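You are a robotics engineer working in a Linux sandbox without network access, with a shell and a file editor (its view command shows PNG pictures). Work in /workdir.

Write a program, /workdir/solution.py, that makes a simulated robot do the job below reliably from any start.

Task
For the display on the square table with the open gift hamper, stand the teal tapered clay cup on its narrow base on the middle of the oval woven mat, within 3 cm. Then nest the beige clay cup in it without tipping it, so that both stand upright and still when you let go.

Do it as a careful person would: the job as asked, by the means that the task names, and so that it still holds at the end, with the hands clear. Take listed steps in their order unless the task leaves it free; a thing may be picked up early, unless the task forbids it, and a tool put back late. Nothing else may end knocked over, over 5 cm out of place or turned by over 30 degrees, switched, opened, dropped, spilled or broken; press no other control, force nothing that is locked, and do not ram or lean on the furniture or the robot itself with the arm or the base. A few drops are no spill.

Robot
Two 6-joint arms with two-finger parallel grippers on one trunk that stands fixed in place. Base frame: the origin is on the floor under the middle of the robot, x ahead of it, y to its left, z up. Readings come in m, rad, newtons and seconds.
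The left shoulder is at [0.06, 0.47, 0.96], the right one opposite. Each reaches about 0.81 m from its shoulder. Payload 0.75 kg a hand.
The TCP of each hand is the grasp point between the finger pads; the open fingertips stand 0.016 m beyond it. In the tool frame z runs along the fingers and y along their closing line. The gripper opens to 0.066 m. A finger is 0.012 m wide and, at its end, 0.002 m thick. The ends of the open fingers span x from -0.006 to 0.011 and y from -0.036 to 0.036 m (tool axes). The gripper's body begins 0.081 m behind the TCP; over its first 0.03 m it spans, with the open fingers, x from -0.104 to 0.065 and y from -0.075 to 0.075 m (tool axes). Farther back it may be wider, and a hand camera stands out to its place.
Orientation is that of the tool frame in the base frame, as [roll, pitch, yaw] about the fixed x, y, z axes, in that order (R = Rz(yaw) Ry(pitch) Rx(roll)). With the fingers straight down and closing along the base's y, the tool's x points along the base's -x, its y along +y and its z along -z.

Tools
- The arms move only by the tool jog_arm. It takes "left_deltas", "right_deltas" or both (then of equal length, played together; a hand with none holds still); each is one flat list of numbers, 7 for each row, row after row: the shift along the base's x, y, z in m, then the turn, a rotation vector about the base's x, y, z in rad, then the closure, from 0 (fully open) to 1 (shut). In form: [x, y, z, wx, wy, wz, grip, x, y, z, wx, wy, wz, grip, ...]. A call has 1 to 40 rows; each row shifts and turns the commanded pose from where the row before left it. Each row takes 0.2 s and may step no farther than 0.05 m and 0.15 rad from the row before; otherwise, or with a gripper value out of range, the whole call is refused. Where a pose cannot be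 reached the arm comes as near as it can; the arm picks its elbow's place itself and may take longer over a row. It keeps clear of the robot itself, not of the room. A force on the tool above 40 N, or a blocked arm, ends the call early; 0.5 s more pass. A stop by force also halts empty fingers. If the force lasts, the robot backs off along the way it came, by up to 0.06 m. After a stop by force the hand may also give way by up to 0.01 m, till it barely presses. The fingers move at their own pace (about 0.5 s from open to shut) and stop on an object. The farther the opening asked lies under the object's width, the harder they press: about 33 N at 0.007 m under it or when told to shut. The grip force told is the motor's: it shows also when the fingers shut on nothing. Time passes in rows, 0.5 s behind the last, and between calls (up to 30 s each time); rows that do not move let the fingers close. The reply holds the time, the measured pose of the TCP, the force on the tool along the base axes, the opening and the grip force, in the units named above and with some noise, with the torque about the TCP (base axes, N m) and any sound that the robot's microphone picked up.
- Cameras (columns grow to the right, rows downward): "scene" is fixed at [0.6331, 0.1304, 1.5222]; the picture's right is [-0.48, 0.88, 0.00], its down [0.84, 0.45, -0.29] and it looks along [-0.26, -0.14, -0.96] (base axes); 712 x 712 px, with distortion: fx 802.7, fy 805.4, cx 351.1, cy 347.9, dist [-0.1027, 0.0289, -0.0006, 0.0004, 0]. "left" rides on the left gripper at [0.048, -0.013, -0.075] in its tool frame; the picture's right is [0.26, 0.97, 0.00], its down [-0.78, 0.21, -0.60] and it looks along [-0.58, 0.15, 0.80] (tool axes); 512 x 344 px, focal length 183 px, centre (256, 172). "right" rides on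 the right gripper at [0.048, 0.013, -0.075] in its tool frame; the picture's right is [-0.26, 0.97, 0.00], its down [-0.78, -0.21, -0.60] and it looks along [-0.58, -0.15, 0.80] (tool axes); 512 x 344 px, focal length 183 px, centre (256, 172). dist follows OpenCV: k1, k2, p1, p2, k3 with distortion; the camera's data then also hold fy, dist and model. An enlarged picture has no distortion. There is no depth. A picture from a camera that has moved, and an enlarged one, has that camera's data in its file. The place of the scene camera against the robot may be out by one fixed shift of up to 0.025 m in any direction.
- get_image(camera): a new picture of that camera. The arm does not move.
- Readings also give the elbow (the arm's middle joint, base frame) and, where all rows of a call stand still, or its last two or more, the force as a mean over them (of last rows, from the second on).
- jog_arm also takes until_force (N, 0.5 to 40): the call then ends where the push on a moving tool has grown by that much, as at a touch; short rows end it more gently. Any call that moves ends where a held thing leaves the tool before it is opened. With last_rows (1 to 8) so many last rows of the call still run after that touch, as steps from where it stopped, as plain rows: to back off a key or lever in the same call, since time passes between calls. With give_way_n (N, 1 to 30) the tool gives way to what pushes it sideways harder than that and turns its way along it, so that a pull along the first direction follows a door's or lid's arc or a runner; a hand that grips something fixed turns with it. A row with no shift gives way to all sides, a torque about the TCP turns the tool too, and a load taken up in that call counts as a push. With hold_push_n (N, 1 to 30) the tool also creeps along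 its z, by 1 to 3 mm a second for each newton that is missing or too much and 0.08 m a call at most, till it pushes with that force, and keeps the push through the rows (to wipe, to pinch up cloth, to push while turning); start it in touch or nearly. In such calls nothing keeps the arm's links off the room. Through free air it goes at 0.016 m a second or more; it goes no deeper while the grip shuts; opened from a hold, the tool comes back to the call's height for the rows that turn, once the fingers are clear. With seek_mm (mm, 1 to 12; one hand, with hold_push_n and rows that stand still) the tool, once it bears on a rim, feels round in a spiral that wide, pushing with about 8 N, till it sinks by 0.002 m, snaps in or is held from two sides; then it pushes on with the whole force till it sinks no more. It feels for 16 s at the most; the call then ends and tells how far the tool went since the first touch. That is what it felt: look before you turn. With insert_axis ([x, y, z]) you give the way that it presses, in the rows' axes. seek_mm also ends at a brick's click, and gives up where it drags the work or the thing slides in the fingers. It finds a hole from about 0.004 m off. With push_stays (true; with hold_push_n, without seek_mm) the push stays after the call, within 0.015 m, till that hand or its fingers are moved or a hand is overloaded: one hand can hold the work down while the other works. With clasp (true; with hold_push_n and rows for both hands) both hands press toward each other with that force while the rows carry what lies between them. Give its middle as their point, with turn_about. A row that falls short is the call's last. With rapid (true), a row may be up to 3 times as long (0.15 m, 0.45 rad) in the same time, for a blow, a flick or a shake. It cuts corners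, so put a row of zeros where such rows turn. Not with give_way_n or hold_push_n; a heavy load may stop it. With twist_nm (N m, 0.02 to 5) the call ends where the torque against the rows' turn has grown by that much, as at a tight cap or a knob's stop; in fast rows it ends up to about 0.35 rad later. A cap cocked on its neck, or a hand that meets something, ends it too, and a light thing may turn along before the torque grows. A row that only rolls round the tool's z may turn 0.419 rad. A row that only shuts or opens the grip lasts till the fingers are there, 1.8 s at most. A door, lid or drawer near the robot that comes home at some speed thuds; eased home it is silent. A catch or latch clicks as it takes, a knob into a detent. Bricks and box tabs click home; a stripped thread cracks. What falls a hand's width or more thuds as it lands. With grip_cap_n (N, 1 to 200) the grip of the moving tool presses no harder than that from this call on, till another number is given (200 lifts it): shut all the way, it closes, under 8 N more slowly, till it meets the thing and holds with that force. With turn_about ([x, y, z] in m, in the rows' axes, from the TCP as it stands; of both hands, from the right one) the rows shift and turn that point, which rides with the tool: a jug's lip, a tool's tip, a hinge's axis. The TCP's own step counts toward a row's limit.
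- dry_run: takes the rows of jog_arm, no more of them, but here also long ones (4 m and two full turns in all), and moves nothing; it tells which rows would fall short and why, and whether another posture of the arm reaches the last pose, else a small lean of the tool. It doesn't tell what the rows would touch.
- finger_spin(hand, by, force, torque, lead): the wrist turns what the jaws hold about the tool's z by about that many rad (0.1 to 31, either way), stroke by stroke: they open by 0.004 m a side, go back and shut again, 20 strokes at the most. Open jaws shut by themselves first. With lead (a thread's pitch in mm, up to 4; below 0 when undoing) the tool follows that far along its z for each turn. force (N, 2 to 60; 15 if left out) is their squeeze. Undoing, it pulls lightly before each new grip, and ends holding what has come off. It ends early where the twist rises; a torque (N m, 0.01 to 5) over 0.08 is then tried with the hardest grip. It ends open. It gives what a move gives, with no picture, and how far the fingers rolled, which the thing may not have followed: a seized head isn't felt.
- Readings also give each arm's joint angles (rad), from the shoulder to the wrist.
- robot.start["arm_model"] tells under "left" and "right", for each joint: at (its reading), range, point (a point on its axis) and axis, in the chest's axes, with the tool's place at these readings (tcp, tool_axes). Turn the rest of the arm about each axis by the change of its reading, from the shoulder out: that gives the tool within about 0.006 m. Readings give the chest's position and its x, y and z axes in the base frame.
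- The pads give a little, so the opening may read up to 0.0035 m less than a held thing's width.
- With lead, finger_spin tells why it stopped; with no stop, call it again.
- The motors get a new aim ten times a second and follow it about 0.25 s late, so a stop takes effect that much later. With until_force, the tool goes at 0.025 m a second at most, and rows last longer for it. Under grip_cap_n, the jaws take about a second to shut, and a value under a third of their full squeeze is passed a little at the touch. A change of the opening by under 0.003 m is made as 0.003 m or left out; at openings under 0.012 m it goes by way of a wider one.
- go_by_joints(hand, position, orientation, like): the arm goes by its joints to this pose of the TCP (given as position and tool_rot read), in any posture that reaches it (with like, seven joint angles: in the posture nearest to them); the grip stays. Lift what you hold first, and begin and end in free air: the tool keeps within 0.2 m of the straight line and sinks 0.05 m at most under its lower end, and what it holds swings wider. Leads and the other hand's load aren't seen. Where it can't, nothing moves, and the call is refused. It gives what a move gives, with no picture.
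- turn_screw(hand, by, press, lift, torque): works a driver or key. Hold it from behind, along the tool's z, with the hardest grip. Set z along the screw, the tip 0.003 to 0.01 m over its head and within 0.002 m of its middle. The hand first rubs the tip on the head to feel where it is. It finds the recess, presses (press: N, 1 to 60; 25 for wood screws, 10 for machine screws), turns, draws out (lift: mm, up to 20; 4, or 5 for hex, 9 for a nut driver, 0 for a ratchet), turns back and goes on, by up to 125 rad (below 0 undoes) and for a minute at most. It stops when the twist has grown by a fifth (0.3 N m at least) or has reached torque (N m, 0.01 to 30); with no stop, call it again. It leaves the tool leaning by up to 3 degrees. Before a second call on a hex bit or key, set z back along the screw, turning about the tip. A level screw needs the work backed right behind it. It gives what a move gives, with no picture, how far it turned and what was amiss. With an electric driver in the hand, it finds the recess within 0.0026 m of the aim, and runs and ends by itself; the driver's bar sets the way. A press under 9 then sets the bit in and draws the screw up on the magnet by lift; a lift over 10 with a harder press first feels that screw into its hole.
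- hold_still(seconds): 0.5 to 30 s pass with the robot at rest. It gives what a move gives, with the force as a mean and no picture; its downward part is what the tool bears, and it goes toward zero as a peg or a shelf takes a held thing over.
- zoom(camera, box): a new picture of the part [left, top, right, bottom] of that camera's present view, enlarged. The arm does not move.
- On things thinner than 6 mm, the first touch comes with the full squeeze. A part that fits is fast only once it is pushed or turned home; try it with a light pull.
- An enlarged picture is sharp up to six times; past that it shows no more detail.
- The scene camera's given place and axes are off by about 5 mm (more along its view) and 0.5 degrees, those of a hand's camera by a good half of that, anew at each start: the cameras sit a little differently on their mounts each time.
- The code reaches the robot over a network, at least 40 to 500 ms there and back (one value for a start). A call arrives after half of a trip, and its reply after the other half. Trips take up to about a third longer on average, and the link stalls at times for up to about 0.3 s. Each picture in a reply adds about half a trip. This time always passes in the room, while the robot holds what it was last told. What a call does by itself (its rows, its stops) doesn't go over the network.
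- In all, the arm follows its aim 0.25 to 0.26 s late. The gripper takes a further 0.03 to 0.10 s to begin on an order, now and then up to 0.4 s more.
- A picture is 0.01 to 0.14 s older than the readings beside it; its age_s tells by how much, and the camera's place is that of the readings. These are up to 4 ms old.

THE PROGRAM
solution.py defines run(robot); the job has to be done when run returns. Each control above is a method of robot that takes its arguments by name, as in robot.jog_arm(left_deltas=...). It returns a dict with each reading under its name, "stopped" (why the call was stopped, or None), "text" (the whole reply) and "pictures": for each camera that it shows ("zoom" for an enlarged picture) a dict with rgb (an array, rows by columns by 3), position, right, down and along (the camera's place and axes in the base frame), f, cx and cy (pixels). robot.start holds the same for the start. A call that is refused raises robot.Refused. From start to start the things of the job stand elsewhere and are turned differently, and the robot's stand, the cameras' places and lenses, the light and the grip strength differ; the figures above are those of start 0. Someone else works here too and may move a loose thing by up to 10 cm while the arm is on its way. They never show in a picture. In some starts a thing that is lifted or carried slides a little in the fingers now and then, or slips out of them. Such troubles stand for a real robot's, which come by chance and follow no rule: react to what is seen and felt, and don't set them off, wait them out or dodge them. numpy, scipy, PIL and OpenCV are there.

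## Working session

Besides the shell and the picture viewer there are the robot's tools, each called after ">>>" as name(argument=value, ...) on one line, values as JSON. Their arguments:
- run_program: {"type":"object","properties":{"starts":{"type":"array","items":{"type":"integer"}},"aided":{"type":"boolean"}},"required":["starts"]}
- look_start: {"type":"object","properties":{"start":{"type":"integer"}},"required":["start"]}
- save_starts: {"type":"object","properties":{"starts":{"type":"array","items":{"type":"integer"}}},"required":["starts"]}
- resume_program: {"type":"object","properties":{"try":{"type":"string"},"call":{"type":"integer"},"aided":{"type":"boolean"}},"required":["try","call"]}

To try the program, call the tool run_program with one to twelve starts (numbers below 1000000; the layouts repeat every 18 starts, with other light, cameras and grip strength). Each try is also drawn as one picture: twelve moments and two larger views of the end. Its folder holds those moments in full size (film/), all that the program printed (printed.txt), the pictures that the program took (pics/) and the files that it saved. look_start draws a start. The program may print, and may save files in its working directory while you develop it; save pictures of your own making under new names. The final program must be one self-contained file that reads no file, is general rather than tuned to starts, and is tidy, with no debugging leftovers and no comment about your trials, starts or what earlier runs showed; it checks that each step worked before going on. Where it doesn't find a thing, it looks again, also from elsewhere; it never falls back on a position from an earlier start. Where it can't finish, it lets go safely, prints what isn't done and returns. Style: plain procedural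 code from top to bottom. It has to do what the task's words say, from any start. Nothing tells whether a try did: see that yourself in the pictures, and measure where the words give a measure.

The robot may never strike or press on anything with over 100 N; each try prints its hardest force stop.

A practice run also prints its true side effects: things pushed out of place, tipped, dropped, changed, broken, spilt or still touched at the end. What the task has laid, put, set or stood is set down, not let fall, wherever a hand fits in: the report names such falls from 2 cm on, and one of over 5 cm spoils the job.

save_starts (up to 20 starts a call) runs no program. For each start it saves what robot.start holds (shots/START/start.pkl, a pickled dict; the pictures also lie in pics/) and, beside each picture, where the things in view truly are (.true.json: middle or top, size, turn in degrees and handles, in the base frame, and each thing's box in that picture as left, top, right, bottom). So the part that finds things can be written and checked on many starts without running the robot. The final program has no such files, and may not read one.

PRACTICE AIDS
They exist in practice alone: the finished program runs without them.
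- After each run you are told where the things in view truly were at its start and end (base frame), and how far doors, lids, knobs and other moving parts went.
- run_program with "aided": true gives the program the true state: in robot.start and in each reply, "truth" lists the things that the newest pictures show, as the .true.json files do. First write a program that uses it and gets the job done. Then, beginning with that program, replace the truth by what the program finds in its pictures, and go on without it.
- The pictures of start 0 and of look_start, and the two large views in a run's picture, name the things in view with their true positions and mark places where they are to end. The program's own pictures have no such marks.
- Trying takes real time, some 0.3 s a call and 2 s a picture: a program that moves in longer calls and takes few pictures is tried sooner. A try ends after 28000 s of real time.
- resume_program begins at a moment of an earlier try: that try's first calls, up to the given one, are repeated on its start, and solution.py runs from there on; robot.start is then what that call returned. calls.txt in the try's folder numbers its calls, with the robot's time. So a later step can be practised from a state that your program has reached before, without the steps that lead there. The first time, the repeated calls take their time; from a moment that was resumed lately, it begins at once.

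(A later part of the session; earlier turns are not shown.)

```bash
cd /workdir && ls && wc -l src/*.py && cat dev/build.sh && cat dev/shim.py && cat src/a_head.py src/b_see.py
```

```text
__pycache__
dev
pics
runs
shots
solution.py
src
src_013
src_014
src_018
src_019
start0
view
  154 src/a_head.py
  401 src/b_see.py
  200 src/c_plan.py
   86 src/d_move.py
  468 src/e_job.py
 1309 total
#!/bin/bash
cd /workdir; cat src/[a-y]_*.py > dev/sol.py
if [ "$1" = final ]; then cp dev/sol.py solution.py; elif [ -n "$1" ]; then cat dev/sol.py $1 > solution.py; fi


# ======== development wrapper
import pickle as _pk, time as _time, traceback as _tb
np.set_printoptions(suppress=True, linewidth=200, precision=4)
_LOG, _TXT, _BRIEF = [], [], []
_ST = {"truth": [], "n": 0, "clock": 0}
def _say(*a): _TXT.append(" ".join(map(str, a)).replace("np.float64", ""))
def _note(s): _BRIEF.append(s); _say("  **", s)
def _cups():
    return [t for t in _ST["truth"] if t["name"] == "clay cup"]
def _rel(c):
    if len(c) != 2: return ""
    t, b = sorted(c, key=lambda t: t["centre"][2])
    return "(%.0f t%d,%d y%d)" % (1000 * (b["centre"][2] - t["centre"][2]), t["tilt"], b["tilt"], (b["yaw"] - t["yaw"] + 18) % 36 - 18)
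class _Spy:
    def __init__(self, robot):
        self.r, self.start, self.Refused = robot, robot.start, robot.Refused
        self.last = robot.start
    def __getattr__(self, name):
        def call(**k):
            r = getattr(self.r, name)(**k)
            _ST["n"] += 1
            _LOG.append((_ST["n"], name, k, r))
            if name == "jog_arm":
                for h in HANDS:
                    if h + "_deltas" in k:
                        rows = np.reshape(k[h + "_deltas"], (-1, 7))
                        want = np.array(self.last[h + "_position"]) + rows[:, :3].sum(0)
                        R = Rotation.from_euler("xyz", self.last[h + "_tool_rot"])
                        for w in rows[:, 3:6]: R = Rotation.from_rotvec(w) * R
                        e = (Rotation.from_euler("xyz", r[h + "_tool_rot"]) * R.inv()).as_rotvec()
                        snd = [l for l in r["text"].split("\n") if "sound" in l or "heard" in l or "thud" in l]
                        _say("#%d %.1fs %s %d rows d=%s -> %s err %s deg %s F %s w %.4f/%.0fN %s" % (_ST["n"], r["clock"], h[0], len(rows), (1000 * rows[:, :3].sum(0)).round(0), r[h + "_position"],
                              (1000 * (r[h + "_position"] - want)).round(0), np.degrees(e).round(0), r[h + "_contact_force"], r[h + "_grip_width"], r[h + "_grasp_force"], r["stopped"] or ""), *snd)
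                        if snd or (r["stopped"] and "until_force" not in k): _note("#%d!%s" % (_ST["n"], (str(r["stopped"]) + " ".join(snd))[:50]))
                        _ST["clock"] = r["clock"]
            if "clock" in r and "left_position" in r: self.last = r
            if r.get("truth") is not None and r.get("pictures"):
                _ST["truth"] = r["truth"]
                _say("#%d %s %s" % (_ST["n"], name, k.get("camera")), *["%s t%s y%.0f" % (t["centre"], t["tilt"], t["yaw"]) for t in _cups()])
            elif r.get("pictures"): _say("#%d %s %s" % (_ST["n"], name, k.get("camera")))
            return r
        return call
_spot = spot_cup
def spot_cup(view, colour, guess, *a, **k):
    c = _spot(view, colour, guess, *a, **k)
    _LOG.append((_ST["n"], "spot", dict(colour=colour, guess=guess, a=a, k=k, free=np.packbits(view["free"] > 0.5), position=view["position"]), c))
    if c is None: (_say if a[0] in ("mapping", "held") else _note)("#%d no-%s-%s" % (_ST["n"], colour, a[0]))
    elif a[0] in ("held", "slid") and abs(c["rim"] - guess["rim"])[2] > 0.006: _note("#%d slide%+.0f" % (_ST["n"], 1000 * (c["rim"] - guess["rim"])[2]))
    if c is None: pass
    else: _say("    spot", colour, a[0], "rim", c["rim"], "moved", (1000 * (c["rim"] - guess["rim"])).round(1), "tilt", np.degrees(-righting(c["axis"]))[:2].round(1),
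                "val %.2f seen %.2f sharp %.2f tint %.2f" % (c["value"], c["seen"], c["sharp"], c["tint"]))
    return c
_plan = plan_move
def plan_move(job, colour, *a, **k):
    p = _plan(job, colour, *a, **k)
    _say("    plan", colour, p and ("cost %.2f" % p["cost"], p["hand"], p["grip"][0], np.degrees(p["grip"][1:]).round(), "turn %.0f" % np.degrees(turn_between(p["axes"][0], p["axes"][-1])[2]), p["way"][[0, 4, -1]].round(3).tolist()))
    if p is None: _note("NOPLAN")
    return p
_come = come_down
def come_down(job, hand, colour, grip):
    c = _come(job, hand, colour, grip); _note("%s:%s%.0f%s" % (colour, hand[0], np.degrees(grip[1]), "" if c else " lost")); return c
_survey = survey
def survey(job, *a, **k):
    o = _survey(job, *a, **k)
    _note("S")
    _say("    survey", {n: v.round(3).tolist() for n, v in job["things"].items()}, {n: c["rim"].round(3).tolist() for n, c in job["cups"].items()}, job["turns"])
    return o
_fte, _fpe, _look = find_turn_error, find_place_error, look
def find_turn_error(*a):
    r = _fte(*a); _ST["note"] = "turn %s (%.0f)" % (np.degrees(r[0]).round(1), r[1]); return r
def find_place_error(*a):
    r = _fpe(*a); _ST["note"] += " joint %s place %s" % (np.degrees(r[0]).round(1), (1000 * r[1]).round()); return r
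def look(job, hand, *a, **k):
    v = _look(job, hand, *a, **k); arm = job["arms"][hand]
    _say("    look", _ST["note"], "=> skew", np.degrees(Rotation.from_matrix(arm["skew"]).as_rotvec()).round(1), "shift", (1000 * arm["shift"]).round())
    _LOG.append((_ST["n"], "look", dict(hand=hand, a=a, k=k), dict(cam={q: v[q] for q in ("position", "right", "down", "along")}, pose=hand_pose(job, hand), width=job["reading"][hand + "_grip_width"], things=dict(job["things"]), cups=dict(job["cups"]), turns=dict(job["turns"]))))
    return v
_set_down, _lower_in, _rise, _enl = set_down, lower_in, nest_rise, enlarged
def set_down(job, hand, hold, rim, axes):
    r = _set_down(job, hand, hold, rim, axes)
    high = 1000 * (in_room(hold, *hand_pose(job, hand))["rim"] - rim)[2]
    job["robot"].get_image(camera=hand)
    _say("    SETDOWN aim", rim, "high %.1f" % high); _note("d%+.0f" % high)
    return r
def lower_in(job, hand, hold, teal, axes):
    r = _lower_in(job, hand, hold, teal, axes)
    high = 1000 * (in_room(r[0] or hold, *hand_pose(job, hand))["rim"] - teal)[2]
    job["robot"].get_image(camera=hand); c = _cups(); _ST["teal"] = teal
    _say("    LOWERED aim", teal, "high %.1f" % high); _note("in%.0f" % high + _rel(c))
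    return r
_release = release
def release(job, hand, teal):
    r = _release(job, hand, teal); c = _LOG[-1][3]
    _note("rel%s" % (c and "%.0f/%.0f°" % (1000 * (c["rim"] - teal)[2], np.degrees(np.arccos(c["axis"][2])))) + _rel(_cups()))
    return r
def nest_rise(view, inner):
    r = _rise(view, inner); c = _cups()
    _LOG.append((_ST["n"], "rise", dict(view={q: view[q] for q in ("rgb", "f", "cx", "cy", "position", "right", "down", "along")}, inner=inner, truth=c), r))
    _note("rise %s/%.1f°" % (r and "%.1f" % (1000 * r), np.degrees(np.arccos(inner["axis"][2]))) + _rel(c))
    return r
_run = run
def run(robot):
    t0 = _time.process_time()
    try: _run(_Spy(robot))
    except Exception: print("CRASH", _tb.format_exc())
    print(" ".join(_BRIEF), "| %.0fs %d calls cpu %.0f" % (_ST["clock"], _ST["n"], _time.process_time() - t0))
    open("log.txt", "w").write("\n".join(_TXT) + "\n")
    _pk.dump([(0, "start", {}, robot.start)] + _LOG, open("log.pkl", "wb"))
"""Stand the teal clay cup on the middle of the woven mat, then nest the beige cup in it."""
import cv2
import numpy as np
from scipy.ndimage import map_coordinates
from scipy.spatial.transform import Rotation

HANDS = ("left", "right")
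UP = np.array([0.0, 0.0, 1.0])

# Sizes of the furniture and the things, in m.
TABLE_TOP = 0.62
TABLE_REACH = 0.42  # no part of the table lies farther from the hamper
MAT_HALF = (0.154, 0.088)
MAT_THICK = 0.006
CUP_HEIGHT = 0.081
RIM_RADIUS = 0.0387
WALL_RADIUS = 0.034
WALL_LEAN = np.radians(5)
CUP_MOUTH = (0.0365, 0.0)  # each ring: radius, height from the top
CUP_LIP = (RIM_RADIUS, -0.0012)
CUP_WALL = ((0.0206, -0.081), (0.0328, -0.0415), (0.0365, -0.008))
CUP_FLOOR = (0.0185, -0.077)
SEAT_RISE = 0.035  # of one rim over the other, fully nested
LEDGE_RISE = 0.044  # where the cups, not being quite round, catch on each other
CAUGHT_RISE = (SEAT_RISE + LEDGE_RISE) / 2
CUP_SIDES = 10  # so many times in a full turn does one cup fit the other
HOLDER_RADIUS = 0.045
STICK_HEIGHT = 0.168
STICK_SWAY = 0.022
CARTON_HALF = (0.0275, 0.013, 0.1175)
HAMPER_HALF = (0.145, 0.1, 0.0525)

# Upright bodies to keep clear of: x and y on their thing, half sizes, rounding, height over the table.
COLUMNS = {
    "hamper": ((0, 0, 0.145, 0.1, 0, 0.105), (0, 0, 0.135, 0.09, 0, 0.15),
               (0, 0.0325, 0.135, 0.0675, 0, 0.21), (0, 0.0925, 0.148, 0.0425, 0, 0.285)),
    "carton": ((0, 0, *CARTON_HALF[:2], 0, 2 * CARTON_HALF[2]),),
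    "holder": ((0, 0, 0, 0, HOLDER_RADIUS, 0.036), (0, 0, 0, 0, STICK_SWAY, STICK_HEIGHT)),
}
ROBOT_PLATE = (0, 0, 0, 0.17, 0.6, 0, 0.83)  # x, y, turn, half sizes, rounding, top

# The hand as balls in the tool's axes: x, y, z, radius. A finger's y counts from its pad.
FINGER_BALLS = ((0.002, 0.002, 0.011, 0.007), (0.002, 0.007, -0.01, 0.012),
                (0.002, 0.013, -0.03, 0.015), (0.001, 0.017, -0.055, 0.019))
BODY_BALLS = ([(x, y, -0.085, 0.018) for x in (-0.015, 0.007) for y in np.linspace(-0.06, 0.06, 6)]
              + [(x, 0, -0.107, 0.031) for x in (-0.088, -0.07)]
              + [(0.052, y, -0.08, 0.017) for y in (-0.012, 0.012)]
              + [(0, 0, z, 0.042) for z in (-0.12, -0.16, -0.2)])
FOREARM_RADIUS = 0.045
FULL_OPENING = 0.066

# Choices for the motions, in m and rad.
OPENING = 0.044
LOOSE = 0.03
GRIP_DEPTH = 0.012
TIP_ROOM = 0.028  # of wall under the grasp point that the fingertips need
HOVER = 0.09
LIFT = 0.028
BESIDE = 0.105  # from one cup's axis to the other's, to pass clear of it
OVER_RIM = 0.106  # of the beige rim over the teal one, to pass clear of it
TURNING_RISE = 0.064
ENTRY_RISE = 0.047
RELEASE_RISE = 0.037
MOST_LEAN = np.radians(5.5)
TOUCH = 5.0  # N
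FRICTION = 6.0  # N, the least that the joints are taken to show on the way down
BARRED = 1000  # the cost of a motion that is not to be made
TRAVEL_HEIGHT = 1.15  # of the wrist
PARK = (1.31, 0.28, 1.2)  # the arm's inward turn, the wrist's distance from the shoulder and its bend
LOOKOUTS = ((0.95, 0.42, 1.4), (0.65, 0.51, 1.75))

# How far a hand may be from where it is taken to be, in rad and m: at first, and after a long way.
FIRST_DOUBT = (0.06, 0.025)
TRAVEL_DOUBT = (0.04, 0.013)

# How far a cup may be from a guess: along x, y and z in m, in tilt about x and y in rad.
DOUBTS = {
    "mapping": (0.015, 0.015, 0.035, 0.04, 0.04),
    "standing": (0.015, 0.015, 0.009, 0.08, 0.08),
    "near": (0.006, 0.006, 0.005, 0.02, 0.02),
    "released": (0.006, 0.006, 0.009, 0.06, 0.06),
    "under": (0.009, 0.009, 0.004, 0.012, 0.012),
    "nested": (0.02, 0.02, 0.012, 0.1, 0.1),
    "held": (0.004, 0.002, 0.008, 0.035, 0.06),  # y is the closing line
    "slid": (0.01, 0.005, 0.014, 0.1, 0.25),
}

# A finger's sections in the tool's axes: z, span in x, span outward from the pad.
FINGER_SECTIONS = ((0.017, (-0.006, 0.011), (-0.001, 0.004)), (-0.03, (-0.012, 0.016), (-0.001, 0.027)),
                   (-0.06, (-0.016, 0.019), (-0.001, 0.035)))

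# Middle and spread of each colour in log(red / green) and log(green / blue).
COLOURS = {
    "teal": ((-0.70, 0.02), (0.42, 0.22)),
    "beige": ((0.22, 0.40), (0.12, 0.16)),
    "white": ((0.03, 0.13), (0.11, 0.11)),
    "green": ((-0.17, 0.45), (0.19, 0.24)),
    "red": ((0.82, 0.52), (0.20, 0.22)),
    "woven": ((0.46, 0.52), (0.20, 0.24)),
    "olive": ((0.19, 0.64), (0.10, 0.17)),
    "ochre": ((0.45, 1.25), (0.30, 0.45)),
}
THING_COLOURS = {"hamper": "red", "mat": "woven", "carton": "green", "holder": "white", "teal": "teal", "beige": "beige"}


# ---------------------------------------------------------------- geometry

def unit(v):
    return v / np.maximum(np.linalg.norm(v, axis=-1, keepdims=True), 1e-9)


def turned(vector):
    """Rotation matrices of rotation vectors."""
    vector = np.asarray(vector, float)
    return Rotation.from_rotvec(vector.reshape(-1, 3)).as_matrix().reshape(vector.shape + (3,))


def turn_between(a, b):
    """Rotation vector that takes the axes a to the axes b."""
    return Rotation.from_matrix(b @ a.T).as_rotvec()


def righting(axis):
    """Rotation vector that makes a nearly upright axis vertical."""
    across = np.cross(axis, UP)
    return unit(across) * np.arctan2(np.linalg.norm(across), axis[2])


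def ring(radius, height, count):
    angle = np.linspace(0, 2 * np.pi, count, endpoint=False)
    return np.c_[radius * np.cos(angle), radius * np.sin(angle), np.full(count, height)]


def lattice(*axes):
    return np.stack(np.meshgrid(*axes, indexing="ij"), -1).reshape(-1, len(axes))


def level_distance(a, b):
    return np.linalg.norm((a - b)[..., :2], axis=-1)


def climb(score, start, spread, rounds=10, count=160):
    """Best parameters near start, by cross-entropy search; score takes many rows at once."""
    rng = np.random.default_rng(0)
    mean, cover = np.zeros(len(start)), np.eye(len(start))
    for _ in range(rounds):
        tries = rng.multivariate_normal(mean, cover, count)
        best = tries[np.argsort(-score(start + tries * spread))[:count // 8]]
        cover = 0.35 * cover + 0.65 * (best - mean).T @ (best - mean) / len(best)
        mean = best.mean(0)
    found = start + mean * spread
    return found, score(found[None])[0]


# ---------------------------------------------------------------- pictures

def project(view, points):
    rel = points - view["position"]
    depth = np.maximum(rel @ view["along"], 1e-3)
    x, y = rel @ view["right"] / depth, rel @ view["down"] / depth
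    if view.get("dist") is not None:
        k1, k2, p1, p2, k3 = view["dist"]
        r = x * x + y * y
        gain = 1 + r * (k1 + r * (k2 + r * k3))
        x, y = (x * gain + 2 * p1 * x * y + p2 * (r + 2 * x * x),
                y * gain + 2 * p2 * x * y + p1 * (r + 2 * y * y))
    pixels = np.stack([view["cx"] + view["f"] * x, view["cy"] + view.get("fy", view["f"]) * y], -1)
    return np.clip(pixels - 0.5, -9000, 9000)


def rays(view, pixels):
    lens = np.array([[view["f"], 0, view["cx"]], [0, view.get("fy", view["f"]), view["cy"]], [0, 0, 1.0]])
    flat = cv2.undistortPoints(np.array(pixels, float).reshape(-1, 1, 2) + 0.5, lens, view.get("dist"))[:, 0]
    return flat[:, :1] * view["right"] + flat[:, 1:] * view["down"] + view["along"]


def on_plane(view, pixels, height):
    """Points at a height that the pixels look at."""
    ways = rays(view, pixels)
    return view["position"] + ways * (height - view["position"][2]) / np.minimum(ways[:, 2:], -1e-3)


def sample(field, pixels):
    return map_coordinates(field, [pixels[..., 1], pixels[..., 0]], order=1)


def blurred(field, sigma):
    return cv2.GaussianBlur(field.astype(np.float32), (0, 0), sigma)


def hide(view, points):
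    """Leave out the part of a picture that the convex body of these points covers."""
    hull = cv2.convexHull(project(view, points).round().astype(np.int32))
< truncated lines 327-411 >
...]), 0, 0]

    def posed(x):
        return dict(guess, rim=guess["rim"] + x[:3] @ axes, axis=turned(x[3:] @ axes[:2]) @ guess["axis"])

    for scale, spread in ((0, [0.004, 0.004, 0.005, 0.07, 0.07]), (1, [0.001, 0.001, 0.002, 0.03, 0.03])):
        starts, ends, weights = cup_lines(view, posed(found))

        def score(x):
            turn = turned((found[3:] - x[:, 3:]) @ axes[:2])
            a, b = (guess["rim"] + x[:, None, :3] @ axes + points @ turn for points in (starts, ends))
            stray = (x / doubt) ** 2
            return edge_match(view, scale, a, b) @ weights - 0.008 * (stray + stray ** 2).sum(1)

        found, value = climb(score, found, np.minimum(doubt, spread), rounds=12, count=200)
    cup = dict(posed(found), value=value)
    mouth, lip, inside = (cup_points(cup, ring(*section, 56)) for section in (CUP_MOUTH, CUP_LIP, (0.034, 0)))
    cup["seen"] = sample(view["free"], project(view, mouth)).mean()
    edges = np.maximum(*[edge_match(view, 1, loop, np.roll(loop, -1, 0)) for loop in (mouth, lip)])
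    cup["sharp"] = edges.mean() / max(cup["seen"], 0.01)
    spots = project(view, np.vstack([(mouth + lip) / 2, inside]))
    cup["tint"] = sample(tint, spots).sum() / max(sample(view["free"], spots).sum(), 1)
    return cup


def convincing(cup):
    return cup["seen"] > 0.25 and cup["sharp"] > 0.7 and cup["tint"] > 0.15


def round_places(view, tint, radius, places, count):
    """Those of the places, a few apart, that look most like the middle of a tinted, level circle."""
    edge = ring(radius, 0, 28)
    inside = np.vstack([ring(radius * 0.93, 0, 14), ring(radius * 0.75, 0, 10)])
    colour = sample(tint, project(view, places[:, None] + inside)).mean(1)
    keep = np.argsort(-colour)[:6000]
    places = places[keep]
    match = edge_match(view, 0, places[:, None] + edge, places[:, None] + np.roll(edge, -1, 0)).mean(1)
    value = np.maximum(match, 0) * (0.15 + colour[keep])
    best = []
    for _ in range(count):
        k = np.argmax(value)
        best.append((places[k], value[k]))
        value = np.where(np.linalg.norm(places - places[k], axis=1) < 0.009, -1, value)
    return best


def spot_cup(view, colour, guess, state, heading=0.0):
    """Search a picture for a cup near a guess. None where it isn't there."""
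    tint, doubt = likeness(view, colour), np.array(DOUBTS[state])
    steps = lattice(*[np.linspace(-1.5 * d, 1.5 * d, 1 + 2 * int(1.5 * d / step)) for d, step in zip(doubt, (0.002, 0.002, 0.005))])
    places = round_places(view, tint, RIM_RADIUS - 0.001, guess["rim"] + steps @ turned(heading * UP).T, 3)
    fits = [fit_cup(view, tint, guess, doubt, heading, start) for start in [guess["rim"]] + [place for place, _ in places]]
    return max(filter(convincing, fits), key=lambda cup: cup["value"], default=None)


def nest_rise(view, inner):
    """How far the inner cup's rim stands over the teal lip round it, seen from the side. None where that lip doesn't show."""
    eye = view["position"] - inner["rim"]
    angles = np.arctan2(eye[1], eye[0]) + np.linspace(-1.3, 1.3, 41)
    arc = np.c_[np.cos(angles), np.sin(angles), np.zeros(len(angles))]
    rises = np.arange(0.026, 0.066, 0.0005)
    mouth = inner["rim"] - rises[:, None, None] * inner["axis"] + CUP_MOUTH[0] * arc
    teal = np.clip((0.1 - view["ratios"][..., 0]) / 0.4, 0, 1) * view["free"]
    under, over = (sample(teal, project(view, mouth + height * UP)).mean(1) for height in (-0.0015, 0.0015))
    return rises[np.argmax(under - over)] if np.max(under - over) > 0.13 else None


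# ---------------------------------------------------------------- the display in the scene picture
# The other things are [x, y, turn] on the table.

def placed(pose, points):
    pose = np.asarray(pose)
    foot = np.stack([pose[..., 0], pose[..., 1], np.full(pose.shape[:-1], TABLE_TOP)], -1)
    return foot[..., None, :] + points @ np.swapaxes(turned(pose[..., 2:] * UP), -1, -2)


def table_places(view, height, step, hamper=None):
    """Places at a height all over a picture or, given the hamper, on the table round it."""
    rows, columns = view["free"].shape
    corners = on_plane(view, lattice([0, columns], [0, rows]), height)
    low, high = np.maximum(corners.min(0), -1.0), np.minimum(corners.max(0), 1.0)
    places = lattice(np.arange(low[0], high[0], step), np.arange(low[1], high[1], step), [height])
    return places if hamper is None else places[level_distance(places, hamper) < TABLE_REACH]


def fit_thing(view, field, groups, places, turns, outline=None):
    """Pose at which weighted groups of points gather most of a field and an outline lies on edges."""
    if not len(places):
        return None, 0.0
    points = np.vstack([group for group, _ in groups])
    weights = np.concatenate([np.full(len(group), weight / len(group)) for group, weight in groups])
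    pixel = (view["position"][2] - TABLE_TOP) / view["f"]
    coarse, fine = blurred(field, 0.005 / pixel), blurred(field, 0.002 / pixel)
    poses = np.vstack([np.c_[places[:, :2], np.full(len(places), turn)] for turn in turns])

    def score(x, source, scale):
        value = sample(source, project(view, placed(x, points))) @ weights
        if outline is None:
            return value
        line = placed(x, outline)
        return value + 0.5 * edge_match(view, scale, line[:, :-1], line[:, 1:]).mean(1)

    value = np.concatenate([score(part, coarse, 0) for part in np.array_split(poses, 1 + len(poses) // 1000)])
    fits = []
    for _ in range(6):
        k = np.argmax(value)
        pose, _ = climb(lambda x: score(x, coarse, 0), poses[k], np.array([0.008, 0.008, 0.12]), 5, 100)
        fits.append(climb(lambda x: score(x, fine, 1), pose, np.array([0.002, 0.002, 0.02]), 5, 100))
        value[(level_distance(poses, poses[k]) < 0.025) & (np.cos(poses[:, 2] - poses[k, 2]) > 0.9)] = -9
    return max(fits, key=lambda fit: fit[1])


def frame_line(half_x, half_y, height, count):
    """Points along a level rectangle, from its back left corner by way of the front."""
    corners = np.array([[-1, 1, 1], [-1, -1, 1], [1, -1, 1], [1, 1, 1], [-1, 1, 1]]) * [half_x, half_y, height]
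    return np.vstack([np.linspace(a, b, count, endpoint=False) for a, b in zip(corners, corners[1:])] + [corners[:1]])


def hamper_lid():
    lid = lattice(np.linspace(-0.13, 0.13, 6), [0.0], np.linspace(0.13, 0.28, 4))
    lid[:, 1] = 0.05 + 0.23 * lid[:, 2]
    return lid


def find_hamper(view, _):
    """The red box by its rim, its opening and the lid that leans at its back, away from the robot."""
    red = likeness(view, "red")
    solid = cv2.morphologyEx((red > 0.5).astype(np.uint8), cv2.MORPH_OPEN, np.ones((5, 5)))
    count, _, stats, middles = cv2.connectedComponentsWithStats(solid)
    if count < 2:
        return None
    x, y, z = HAMPER_HALF
    near = on_plane(view, middles[1 + np.argmax(stats[1:, cv2.CC_STAT_AREA])], TABLE_TOP + 3 * z)[0]
    places = table_places(view, TABLE_TOP, 0.012)
    rim = frame_line(x - 0.003, y - 0.003, 2 * z, 12)[4:33]
    opening = lattice(np.linspace(-0.11, 0.11, 6), [-0.082, -0.07, -0.04], [2 * z])
    before = lattice(np.linspace(-0.11, 0.11, 6), [-y - 0.015, -y - 0.04], [0.0])
    pose, value = fit_thing(view, cv2.dilate(red, np.ones((3, 3))),
                            ((rim, 1.0), (opening, -0.8), (before, -0.8), (hamper_lid(), 0.4)),
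                            places[level_distance(places, near) < 0.2],
                            np.arctan2(-near[0], near[1]) + np.linspace(-1, 1, 21), rim)
    return pose if value > 0.6 else None


def find_mat(view, hamper):
    shade = np.log(view["bright"])
    weave = np.clip(blurred(np.abs(shade - blurred(shade, 2.5)), 3) / 0.03 - 0.5, 0, 1)
    woven = likeness(view, "woven")
    field = woven * (1.5 * weave - 0.5) - np.maximum(likeness(view, "olive"), likeness(view, "ochre")) * (1 - woven)
    oval = ring(1, 1, 40) * [*MAT_HALF, MAT_THICK]
    outward = unit(oval / np.square([*MAT_HALF, np.inf]))
    middle = np.vstack([oval[::2] * [0.3, 0.3, 1], oval[::2] * [0.65, 0.65, 1]])
    places = table_places(view, TABLE_TOP, 0.012, hamper)
    pose, value = fit_thing(view, field, ((middle, 0.3), (oval - 0.004 * outward, 0.35), (oval + 0.004 * outward, -0.35)),
                            places[sample(blurred(field, 25), project(view, places)) > 0],
                            np.arange(0, np.pi, np.pi / 16))
    return pose if value > 0.27 else None


def find_carton(view, hamper):
    """The tall green incense box that stands on the table."""
    green = likeness(view, "green")
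    x, y, z = CARTON_HALF
    top, body = (lattice(np.linspace(-x, x, 4) * 0.8, [-0.6 * y, 0.6 * y], heights)
                 for heights in ([2 * z], np.linspace(0.01, 1.7 * z, 6)))
    places = table_places(view, TABLE_TOP + 2 * z, 0.005, hamper)
    pose, value = fit_thing(view, green, ((top, 0.6), (body, 0.4)), places[sample(green, project(view, places)) > 0.5],
                            np.arange(0, np.pi, np.pi / 10), frame_line(x, y, 2 * z, 5))
    return pose if value > 0.8 else None


def find_holder(view, hamper):
    """The white dish that holds the incense stick."""
    tint = likeness(view, "white") * np.clip(view["bright"] / 60 - 1, 0, 1)
    (place, value), = round_places(view, tint, HOLDER_RADIUS, table_places(view, TABLE_TOP + 0.015, 0.003, hamper), 1)
    return np.r_[place[:2], 0.0] if value > 0.3 else None


def hide_hamper(view, hamper):
    x, y, z = HAMPER_HALF
    hide(view, placed(hamper, np.vstack([lattice([-x, x], [-y, y], [0, 2 * z]), hamper_lid()])))


# ---------------------------------------------------------------- where a hand truly is
# The readings are off by some degrees and up to a few cm from the scene camera's map. The straight
# lines of the room give the hand camera's turn, and the outlines of the mapped things its place.

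def hide_fingers(view, position, axes, opening):
    for side in (-1, 1):
        corners = np.vstack([lattice(x, side * (opening / 2 + np.array(y)), [z]) for z, x, y in FINGER_SECTIONS])
        hide(view, position + corners @ axes.T)
    view["free"][-36:] = 0
    view["free"][[0, -1]] = view["free"][:, [0, -1]] = 0


def straight_lines(view):
    """Of each straight edge: the normal of its plane through the camera, its way in that plane, its length."""
    grey = (16 * np.sqrt(np.asarray(view["rgb"], np.float32)).mean(2)).clip(0, 255).astype(np.uint8)
    found = cv2.createLineSegmentDetector().detect(grey)[0]
    ends = np.zeros((0, 2, 2)) if found is None else found.reshape(-1, 2, 2)
    length = np.linalg.norm(ends[:, 1] - ends[:, 0], axis=1)
    keep = (length > 12) & (sample(view["free"], np.linspace(ends[:, 0], ends[:, 1], 5)).mean(0) > 0.7)
    first, last = (rays(view, np.vstack([ends[keep, k], [0, 0]]))[:-1] for k in (0, 1))
    normal = unit(np.cross(first, last))
    return normal, np.cross(normal, unit(first + last)), length[keep]


def line_support(lines, directions, width):
    """How much of the straight edges runs along one of some directions in space."""
    normal, way, length = lines
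    off = np.arctan2(abs(directions @ normal.T), abs(directions @ way.T)).min(-2)
    return (np.sqrt(length) / (1 + (off / (width * (0.004 + 0.35 / length))) ** 2) ** 2).sum(-1)


def find_room_turn(view, mat):
    """The direction of the table's edges and the walls, which the mat lies along."""
    turns = mat[2] + np.arange(-0.15, 0.15, 0.003)
    sides = np.swapaxes(turned(turns[:, None] * UP), 1, 2)[:, :2]
    return turns[np.argmax(line_support(straight_lines(view), sides, 2.0) * (1 - 20 * (turns - mat[2]) ** 2))]


def find_turn_error(lines, directions, doubt):
    """The rotation vector that puts a camera right, by the straight lines that run in known directions."""
    def score(x, width):
        return line_support(lines, directions @ turned(x), width) - 3 * ((x / doubt) ** 2).sum(1)

    tries = lattice(*[np.linspace(-2 * doubt, 2 * doubt, 17)] * 3)
    value = np.concatenate([score(part, 1.5) for part in np.array_split(tries, 8)])
    return climb(lambda x: score(x, 1.0), tries[np.argmax(value)], np.full(3, 0.01), 8, 80)


def box_lines(view, pose, half):
    """Points along those edges of a box on the table that face a camera."""
    eye = (view["position"] - placed(pose, UP[None] * half[2])[0]) @ turned(pose[2] * UP)
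    lines = []
    for axis in range(3):
        for signs in lattice([-1, 1], [-1, 1]):
            corner = np.insert(signs, axis, 0) * half
            if np.any(np.delete(eye / np.where(corner, corner, 1), axis) > 1):
                reach = np.eye(3)[axis] * half[axis]
                line = np.linspace(corner - reach, corner + reach, 2 + int(2 * half[axis] / 0.012))
                lines.append(placed(pose, line + UP * half[2]))
    return lines


def outlines(view, things, cups):
    """For each mapped thing: the picture where it has that thing's colour, and short lines along the thing, from the camera."""
    lines = {name: [cup_points(cup, ring(RIM_RADIUS, 0, 24))[np.r_[:24, 0]]] for name, cup in cups.items()}
    for name, loop in (("holder", ring(HOLDER_RADIUS, 0.015, 24)), ("mat", ring(1, 1, 56) * [*MAT_HALF, MAT_THICK])):
        if name in things:
            lines[name] = [placed(things[name], np.vstack([loop, loop[:1]]))]
    for name, half in (("hamper", HAMPER_HALF), ("carton", CARTON_HALF)):
        if name in things:
            lines[name] = box_lines(view, things[name], np.array(half))
    parts = []
    for name, group in lines.items():
        starts, ends = (np.vstack([line[part] for line in group]) - view["position"] for part in (np.s_[:-1], np.s_[1:]))
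        ahead = starts @ view["along"] > 0.04
        tint = blurred(cv2.dilate(likeness(view, THING_COLOURS[name]), np.ones((7, 7))), 2)
        parts.append((dict(view, position=np.zeros(3), free=view["free"] * np.clip(0.1 + 1.5 * tint, 0, 1)),
                      starts[ahead], ends[ahead]))
    return parts


def find_place_error(lines, directions, parts, turn, doubt):
    """The rotation vector and the shift that put a camera right, by the straight lines and the outlines together."""
    def score(turns, shifts):
        axes = turned(turns)
        match = sum(edge_match(view, 0, (starts - shifts[:, None]) @ axes, (ends - shifts[:, None]) @ axes).sum(1)
                    for view, starts, ends in parts)
        stray = ((turns / doubt[:3]) ** 2).sum(1) + ((shifts / doubt[3:]) ** 2).sum(1)
        return match + 0.5 * line_support(lines, directions @ axes, 1.0) - 2 * stray

    tries = lattice(*[np.arange(-2 * d, 2 * d + 1e-6, step) for d, step in zip(doubt[3:], (0.004, 0.004, 0.006))])
    value = np.concatenate([score(turn[None], part) for part in np.array_split(tries, 1 + len(tries) // 500)])
    found, _ = climb(lambda x: score(x[:, :3], x[:, 3:]), np.r_[turn, tries[np.argmax(value)]],
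                     np.minimum(doubt, np.repeat([0.015, 0.004], 3)), 12, 160)
    return found[:3], found[3:]
```

```bash
cd /workdir && cat src/c_plan.py src/d_move.py
```

```text
# ---------------------------------------------------------------- reach and room
# A stance is where the wrist is (heading and distance from the shoulder, height) and its three joint angles.

def read_pose(reading, hand):
    return np.array(reading[hand + "_position"]), Rotation.from_euler("xyz", reading[hand + "_tool_rot"]).as_matrix()


def describe_arm(start, hand):
    """An arm's sizes and its camera's mount; shift and skew take its readings to the map."""
    model = start["arm_model"][hand]
    shoulder, elbow, wrist = np.array(model["point"])[[1, 3, 5]]
    upper, fore, palm = np.linalg.norm([elbow - shoulder, wrist - elbow, model["tcp"] - wrist], axis=1)
    position, axes = read_pose(start, hand)
    camera = start["pictures"][hand]
    mount = np.array([camera["position"] - position, camera["right"], camera["down"], camera["along"]]) @ axes
    return {"shoulder": shoulder + start["chest position"], "upper": upper, "fore": fore, "palm": palm,
            "mount": mount, "shift": np.zeros(3), "skew": np.eye(3), "closure": 0.0, "doubt": FIRST_DOUBT, "failed": []}


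def forearm(arm, stance):
    """The wrist's place, the forearm's axes (z along it) and the upper arm's rise."""
    heading, out, height = stance[..., 0], stance[..., 1], stance[..., 2] - arm["shoulder"][2]
    span, slope = np.hypot(out, height), np.arctan2(height, out)
    rise, drop = (np.arccos(np.clip((a * a + span * span - b * b) / (2 * a * span), -1, 1))
                  for a, b in ((arm["upper"], arm["fore"]), (arm["fore"], arm["upper"])))
    axes = turned(heading[..., None] * UP) @ turned((np.pi / 2 + drop - slope)[..., None] * [0, 1, 0])
    reach = np.stack([out * np.cos(heading), out * np.sin(heading), height], -1)
    return arm["shoulder"] + arm["shift"] + reach, axes, slope + rise


def stance_of(arm, position, axes):
    axes = arm["skew"].T @ axes
    wrist = position - arm["shift"] - arm["palm"] * axes[..., 2]
    x, y, _ = np.moveaxis(wrist - arm["shoulder"], -1, 0)
    place = np.stack([np.arctan2(y, x), np.hypot(x, y), wrist[..., 2]], -1)
    m = np.swapaxes(forearm(arm, place)[1], -1, -2) @ axes
    return np.concatenate([place, np.stack([np.arctan2(m[..., 1, 2], m[..., 0, 2]), np.arccos(m[..., 2, 2].clip(-1, 1)),
                                            np.arctan2(m[..., 2, 1], -m[..., 2, 0])], -1)], -1)


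def pose_of(arm, stance):
    wrist, axes, _ = forearm(arm, stance)
    axes = axes @ turned(stance[..., 3:4] * UP) @ turned(stance[..., 4:5] * [0, 1, 0]) @ turned(stance[..., 5:] * UP)
    return wrist + arm["palm"] * axes[..., 2], arm["skew"] @ axes


def overhead(arm, position, axes):
    """The pose at travel height from which the hand comes down to a pose."""
    stance = stance_of(arm, position, axes)
    stance[..., 1], stance[..., 2] = stance[..., 1].clip(0.28, 0.52), TRAVEL_HEIGHT
    return forearm(arm, stance)[0] + arm["palm"] * axes[..., 2] @ arm["skew"]


def ease(arm, position, axes):
    """How far poses are, in rad, from the joints' limits, a stretched arm and a straight wrist."""
    stance = stance_of(arm, position, axes)
    _, out, height, roll, pitch, spin = np.moveaxis(stance, -1, 0)
    slack = arm["upper"] + arm["fore"] - np.hypot(out, height - arm["shoulder"][2])
    return np.min([forearm(arm, stance)[2] - 0.16, 5 * (slack - 0.012), 4 * (out - 0.14), 2.9 - abs(roll),
                   2.9 - abs(spin), pitch - 0.25, 2.15 - pitch], 0)


def obstacles(job, without):
    """Columns round all that stands on the table, but for cups at the given places, and round the robot's plate."""
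    columns = [ROBOT_PLATE]
    for name, parts in COLUMNS.items():
        if name in job["things"]:
            pose = job["things"][name]
            for x, y, *sizes, top in parts:
                columns.append((*placed(pose, np.array([[x, y, 0]]))[0, :2], pose[2], *sizes, TABLE_TOP + top))
    for cup in job["cups"].values():
        if level_distance(cup["rim"], np.array(without)).min() > 0.03:
            columns.append((*cup["rim"][:2], 0, 0, 0, RIM_RADIUS, cup["rim"][2]))
    return np.array(columns)


def room(columns, middles, radii):
    """The least gap between a group of balls and the columns."""
    x, y, turn, half_x, half_y, rounding, top = columns.T
    dx, dy = middles[..., :1] - x, middles[..., 1:2] - y
    along = abs(dx * np.cos(turn) + dy * np.sin(turn)) - half_x
    across = abs(dy * np.cos(turn) - dx * np.sin(turn)) - half_y
    beside = np.hypot(along.clip(0), across.clip(0)) + np.maximum(along, across).clip(max=0) - rounding
    over = middles[..., 2:] - top
    gap = np.hypot(beside.clip(0), over.clip(0)) + np.maximum(beside, over).clip(max=0)
    return (gap.min(-1) - radii).min(-1)


def hand_room(columns, arm, position, axes, opening):
    fingers = np.array(FINGER_BALLS) + [0, opening / 2, 0, 0]
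    balls = np.vstack([fingers, fingers * [1, -1, 1, 1], BODY_BALLS])
    middles = position[..., None, :] + balls[:, :3] @ np.swapaxes(axes, -1, -2)
    wrist, along, _ = forearm(arm, stance_of(arm, position, axes))
    sleeve = wrist[..., None, :] - np.linspace(0.05, 0.25, 5)[:, None] * along[..., None, :, 2]
    return np.minimum(room(columns, middles, balls[:, 3]), room(columns, sleeve, FOREARM_RADIUS))


def cup_room(columns, rim):
    """The gap beside and under an upright cup."""
    return room(columns, rim[..., None, :] + cup_body(upright(np.zeros(3)), 16), 0.0)


def strain(gap, leeway):
    """A cost that rises as room and reach run out; it holds BARRED where the motion is not to be made."""
    return (3 * (1 - gap / 0.035).clip(0) ** 2 + 8 * (1 - gap / 0.015).clip(0) ** 2 + 3 * (1 - leeway / 0.3).clip(0) ** 2
            + BARRED * ((gap < 0.003) | (leeway < 0)))


# ---------------------------------------------------------------- plans
# A cup is wider than the gripper, so it is taken by its wall. A grip is the side of the hand that
# the cup is on, the hand's tilt about its closing line, and its heading.

def pinch(rim, side, tilt, heading):
    side, tilt, heading = (np.asarray(value, float)[..., None] for value in (side, tilt, heading))
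    level = turned(heading * UP)
    axes = level @ turned(side * [WALL_LEAN, 0, 0]) @ turned((np.pi - tilt) * [0, 1, 0])
    return rim - side * WALL_RADIUS * level[..., 1] - GRIP_DEPTH * UP, axes


def pinch_on(cup, grip):
    """The pose of a grip on a cup as it leans, shallower where little of its wall shows."""
    position, axes = pinch(max(GRIP_DEPTH + TIP_ROOM - cup["shown"], 0) * UP, *grip)
    return cup_points(cup, position), turned(-righting(cup["axis"])) @ axes


def visit_cost(columns, arm, position, axes):
    """Cost of coming down to poses from travel height with open fingers."""
    hover = position + HOVER * UP
    line = np.concatenate([np.linspace(position, hover, 4), np.linspace(hover, overhead(arm, hover, axes), 6)[1:]])
    axes = np.broadcast_to(axes, line.shape + (3,))
    return strain(hand_room(columns, arm, line, axes, OPENING).min(0), ease(arm, line, axes).min(0))


def carry_way(start, end, lift, gain, bow):
    """Places of a cup's rim: lifted, carried to beside the end with a gain in height and a bow, raised, taken over the end."""
    first, last = start + lift * UP, end + max(start[2] + lift + gain - end[2], 0) * UP
    beside = last + turned(bow * UP) @ unit((start - end) * [1, 1, 0]) * min(level_distance(start, end), BESIDE)
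    return np.vstack([np.linspace(first, np.r_[beside[:2], first[2] + gain], 5), np.linspace(beside, last, 4)])


def carry_ways(columns, start, end, least):
    """Ways at some heights over the least lift and their costs, cheapest first. It is safest to carry a cup low."""
    ways = []
    for lift, gain in ((0, 0), (0, 0.02), (0, 0.045), (0.035, 0.045), (0.08, 0), (0.15, 0)):
        bowed = [(carry_way(start, end, least + lift, gain, bow), 15 * np.sqrt(lift + gain / 2) + 10 * lift + abs(bow))
                 for bow in (0, -0.15, 0.15, -0.3, 0.3)]
        costs = [(way, cost + 6 * (1 - cup_room(columns, way[1:-1]).min() / 0.02).clip(0) ** 2) for way, cost in bowed]
        ways += sorted(costs, key=lambda way: way[1])[:3]
    return sorted(ways, key=lambda way: way[1])


def steer(columns, arm, way, grips, take, leave):
    """The cheapest grip and turning of the hand along a way, by dynamic programming.

    Grips, and the costs of taking and leaving the cup with them, come in rows that go once round the headings.
    """
    positions, axes = pinch(way[:, None, None], *np.moveaxis(grips, -1, 0))
    costs = strain(hand_room(columns, arm, positions, axes, 0.0), ease(arm, positions, axes)) / 3
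    joints = stance_of(arm, positions, axes)[..., 3:]
    steps, total, chosen = np.arange(-3, 4), take + costs[0], []
    for n in range(1, len(way)):
        jumps = [abs(joints[n] - np.roll(joints[n - 1], step, 1)).max(-1) > 0.6 for step in steps]
        options = np.array([np.roll(total, step, 1) + 0.04 * step ** 2 for step in steps]) + BARRED * np.array(jumps)
        chosen.append(steps[options.argmin(0)])
        total = options.min(0) + costs[n]
    row, *path = np.unravel_index(np.argmin(total + leave), total.shape)
    for step in chosen[::-1]:
        path.insert(0, (path[0] - step[row, path[0]]) % total.shape[1])
    return {"cost": np.min(total + leave), "grip": tuple(grips[row, path[0]]), "axes": axes[row, path]}


def plan_move(job, colour, end, over):
    """The cheapest way to take a cup, carry its rim to some way over the end and set it down there.

    A grip near to how a hand now is comes cheaper, one near to a failed one dearer.
    """
    start = job["cups"][colour]["rim"]
    leaves_nest = start[2] > TABLE_TOP + CUP_HEIGHT + 0.025 and level_distance(start, end) > 0.02
    ways = carry_ways(obstacles(job, [start, end]), start, end + over * UP, LIFT + leaves_nest * (CUP_HEIGHT - SEAT_RISE))
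    grips = lattice([-1, 1], np.radians(np.arange(-21, 45, 7)), np.radians(np.arange(-180, 180, 6))).reshape(-1, 60, 3)
    side, tilt, heading = np.moveaxis(grips, -1, 0)
    grip_axes = pinch(start, side, tilt, heading)[1]
    best, limit = None, BARRED / 10
    for hand, arm in job["arms"].items():
        take, leave = (visit_cost(obstacles(job, [start, rim]), arm, *pinch(rim, side, tilt, heading)) for rim in (start, end))
        take += 4 * (tilt - 0.2) ** 2 + 0.15 * (side * arm["mount"][0, 1] > 0)
        if job["working"]:
            change = np.linalg.norm(grip_axes - hand_pose(job, hand)[1], axis=(2, 3))
            take += 0.2 * (change + (change > 0.2)) if hand == job["working"] else 1.0
        for axes in arm["failed"]:
            take += 0.6 * (np.linalg.norm(grip_axes - axes, axis=(2, 3)) < 0.5)
        for way, way_cost in ways:
            rows = take.min(1) + leave.min(1) + way_cost < limit
            if rows.any():
                plan = steer(obstacles(job, [start]), arm, way, grips[rows], take[rows] + way_cost, leave[rows])
                if plan["cost"] < limit:
                    best, limit = dict(plan, hand=hand, way=way), plan["cost"]
    return best


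# ---------------------------------------------------------------- motions

def hand_pose(job, hand):
    position, axes = read_pose(job["reading"], hand)
    return position + job["arms"][hand]["shift"], job["arms"][hand]["skew"] @ axes


def jog(job, hand, poses, pace):
    """Lead the hand through poses, from where it is read to be. False where it was stopped."""
    position, axes = hand_pose(job, hand)
    rows = []
    for goal, goal_axes in poses:
        shift, turn = goal - position, turn_between(axes, goal_axes)
        count = 1 + int(max(np.linalg.norm(shift) / pace, np.linalg.norm(turn) / min(5 * pace, 0.14)))
        rows += [[*shift / count, *turn / count, job["arms"][hand]["closure"]]] * count
        position, axes = goal, goal_axes
    for k in range(0, len(rows), 40):
        job["reading"] = job["robot"].jog_arm(**{hand + "_deltas": np.ravel(rows[k:k + 40]).tolist()})
        if job["reading"]["stopped"]:
            return False
    return True


def settle(job, hand, position, axes, near=0.002, pace=0.012, push=18):
    """Go straight to a pose, then make up for what the soft joints fall short by.

    A hand that ends a little low is left so, as it would first take up slack and then jump up.
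    It goes no lower once it meets the given push.
    """
    for _ in range(4):
        now, now_axes = hand_pose(job, hand)
        miss = position - now
        miss[2] *= not 0 < miss[2] < 0.007
        if np.linalg.norm(miss) + 0.05 * np.linalg.norm(turn_between(now_axes, axes)) < near:
            break
        blocked = miss[2] < 0 and job["reading"][hand + "_contact_force"][2] > push
        if blocked or not jog(job, hand, [(now + miss, axes)], pace):
            return False
    return np.linalg.norm(hand_pose(job, hand)[0] - position) < 0.02


def creep(job, hand, position, axes):
    """Rise or sink to a pose in short steps, so that the joints' slack can't throw the hand aside. False where it is blocked."""
    way = np.sign(position[2] - hand_pose(job, hand)[0][2])
    for _ in range(25):
        height = hand_pose(job, hand)[0][2]
        rest = way * (position[2] - height)
        if rest < 0.001:
            return True
        blocked = not -4 * FRICTION < job["reading"][hand + "_contact_force"][2] < TOUCH + FRICTION
        if blocked or not jog(job, hand, [(np.r_[position[:2], height + way * min(rest, 0.004)], axes)], 0.012):
            break
    return False


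def sink_to_touch(job, hand, step, push):
    """Go straight down in steps with shut fingers, till the push on the hand has grown by so much."""
    job["reading"] = job["robot"].jog_arm(**{hand + "_deltas": [0, 0, -step, 0, 0, 0, 1] * 36}, until_force=push)


def set_fingers(job, hand, opening):
    job["arms"][hand]["closure"] = 1 - opening / FULL_OPENING
    job["reading"] = job["robot"].jog_arm(**{hand + "_deltas": [0, 0, 0, 0, 0, 0, job["arms"][hand]["closure"]] * 2})


def travel(job, hand, position, axes):
    """Rise to travel height, swing over with the wrist bent, and come down to a pose."""
    arm = job["arms"][hand]
    here, here_axes = hand_pose(job, hand)
    clear = here + UP * np.clip(TABLE_TOP + CUP_HEIGHT + HOVER - here[2], 0, HOVER)
    stances = [stance_of(arm, overhead(arm, p, a), a) for p, a in ((clear, here_axes), (position, axes))]
    steps = 2 + int(np.max(abs(stances[1] - stances[0]) / [0.085, 0.04, 0.04, 0.12, 0.12, 0.12]))
    swing = list(zip(*pose_of(arm, np.linspace(*stances, steps))))
    return jog(job, hand, [(clear, here_axes)] + swing + [(position, axes)], 0.04)


def high_pose(arm, inward, out, bend):
    return pose_of(arm, np.array([-np.sign(arm["shoulder"][1]) * inward, out, TRAVEL_HEIGHT + 0.03, 0, bend, 0]))


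def park(job, hand):
    """Fold an arm in front of the chest, out of the scene camera's view of the table."""
    position, axes = high_pose(job["arms"][hand], *PARK)
    return np.linalg.norm(hand_pose(job, hand)[0] - position) < 0.04 or travel(job, hand, position, axes)
```

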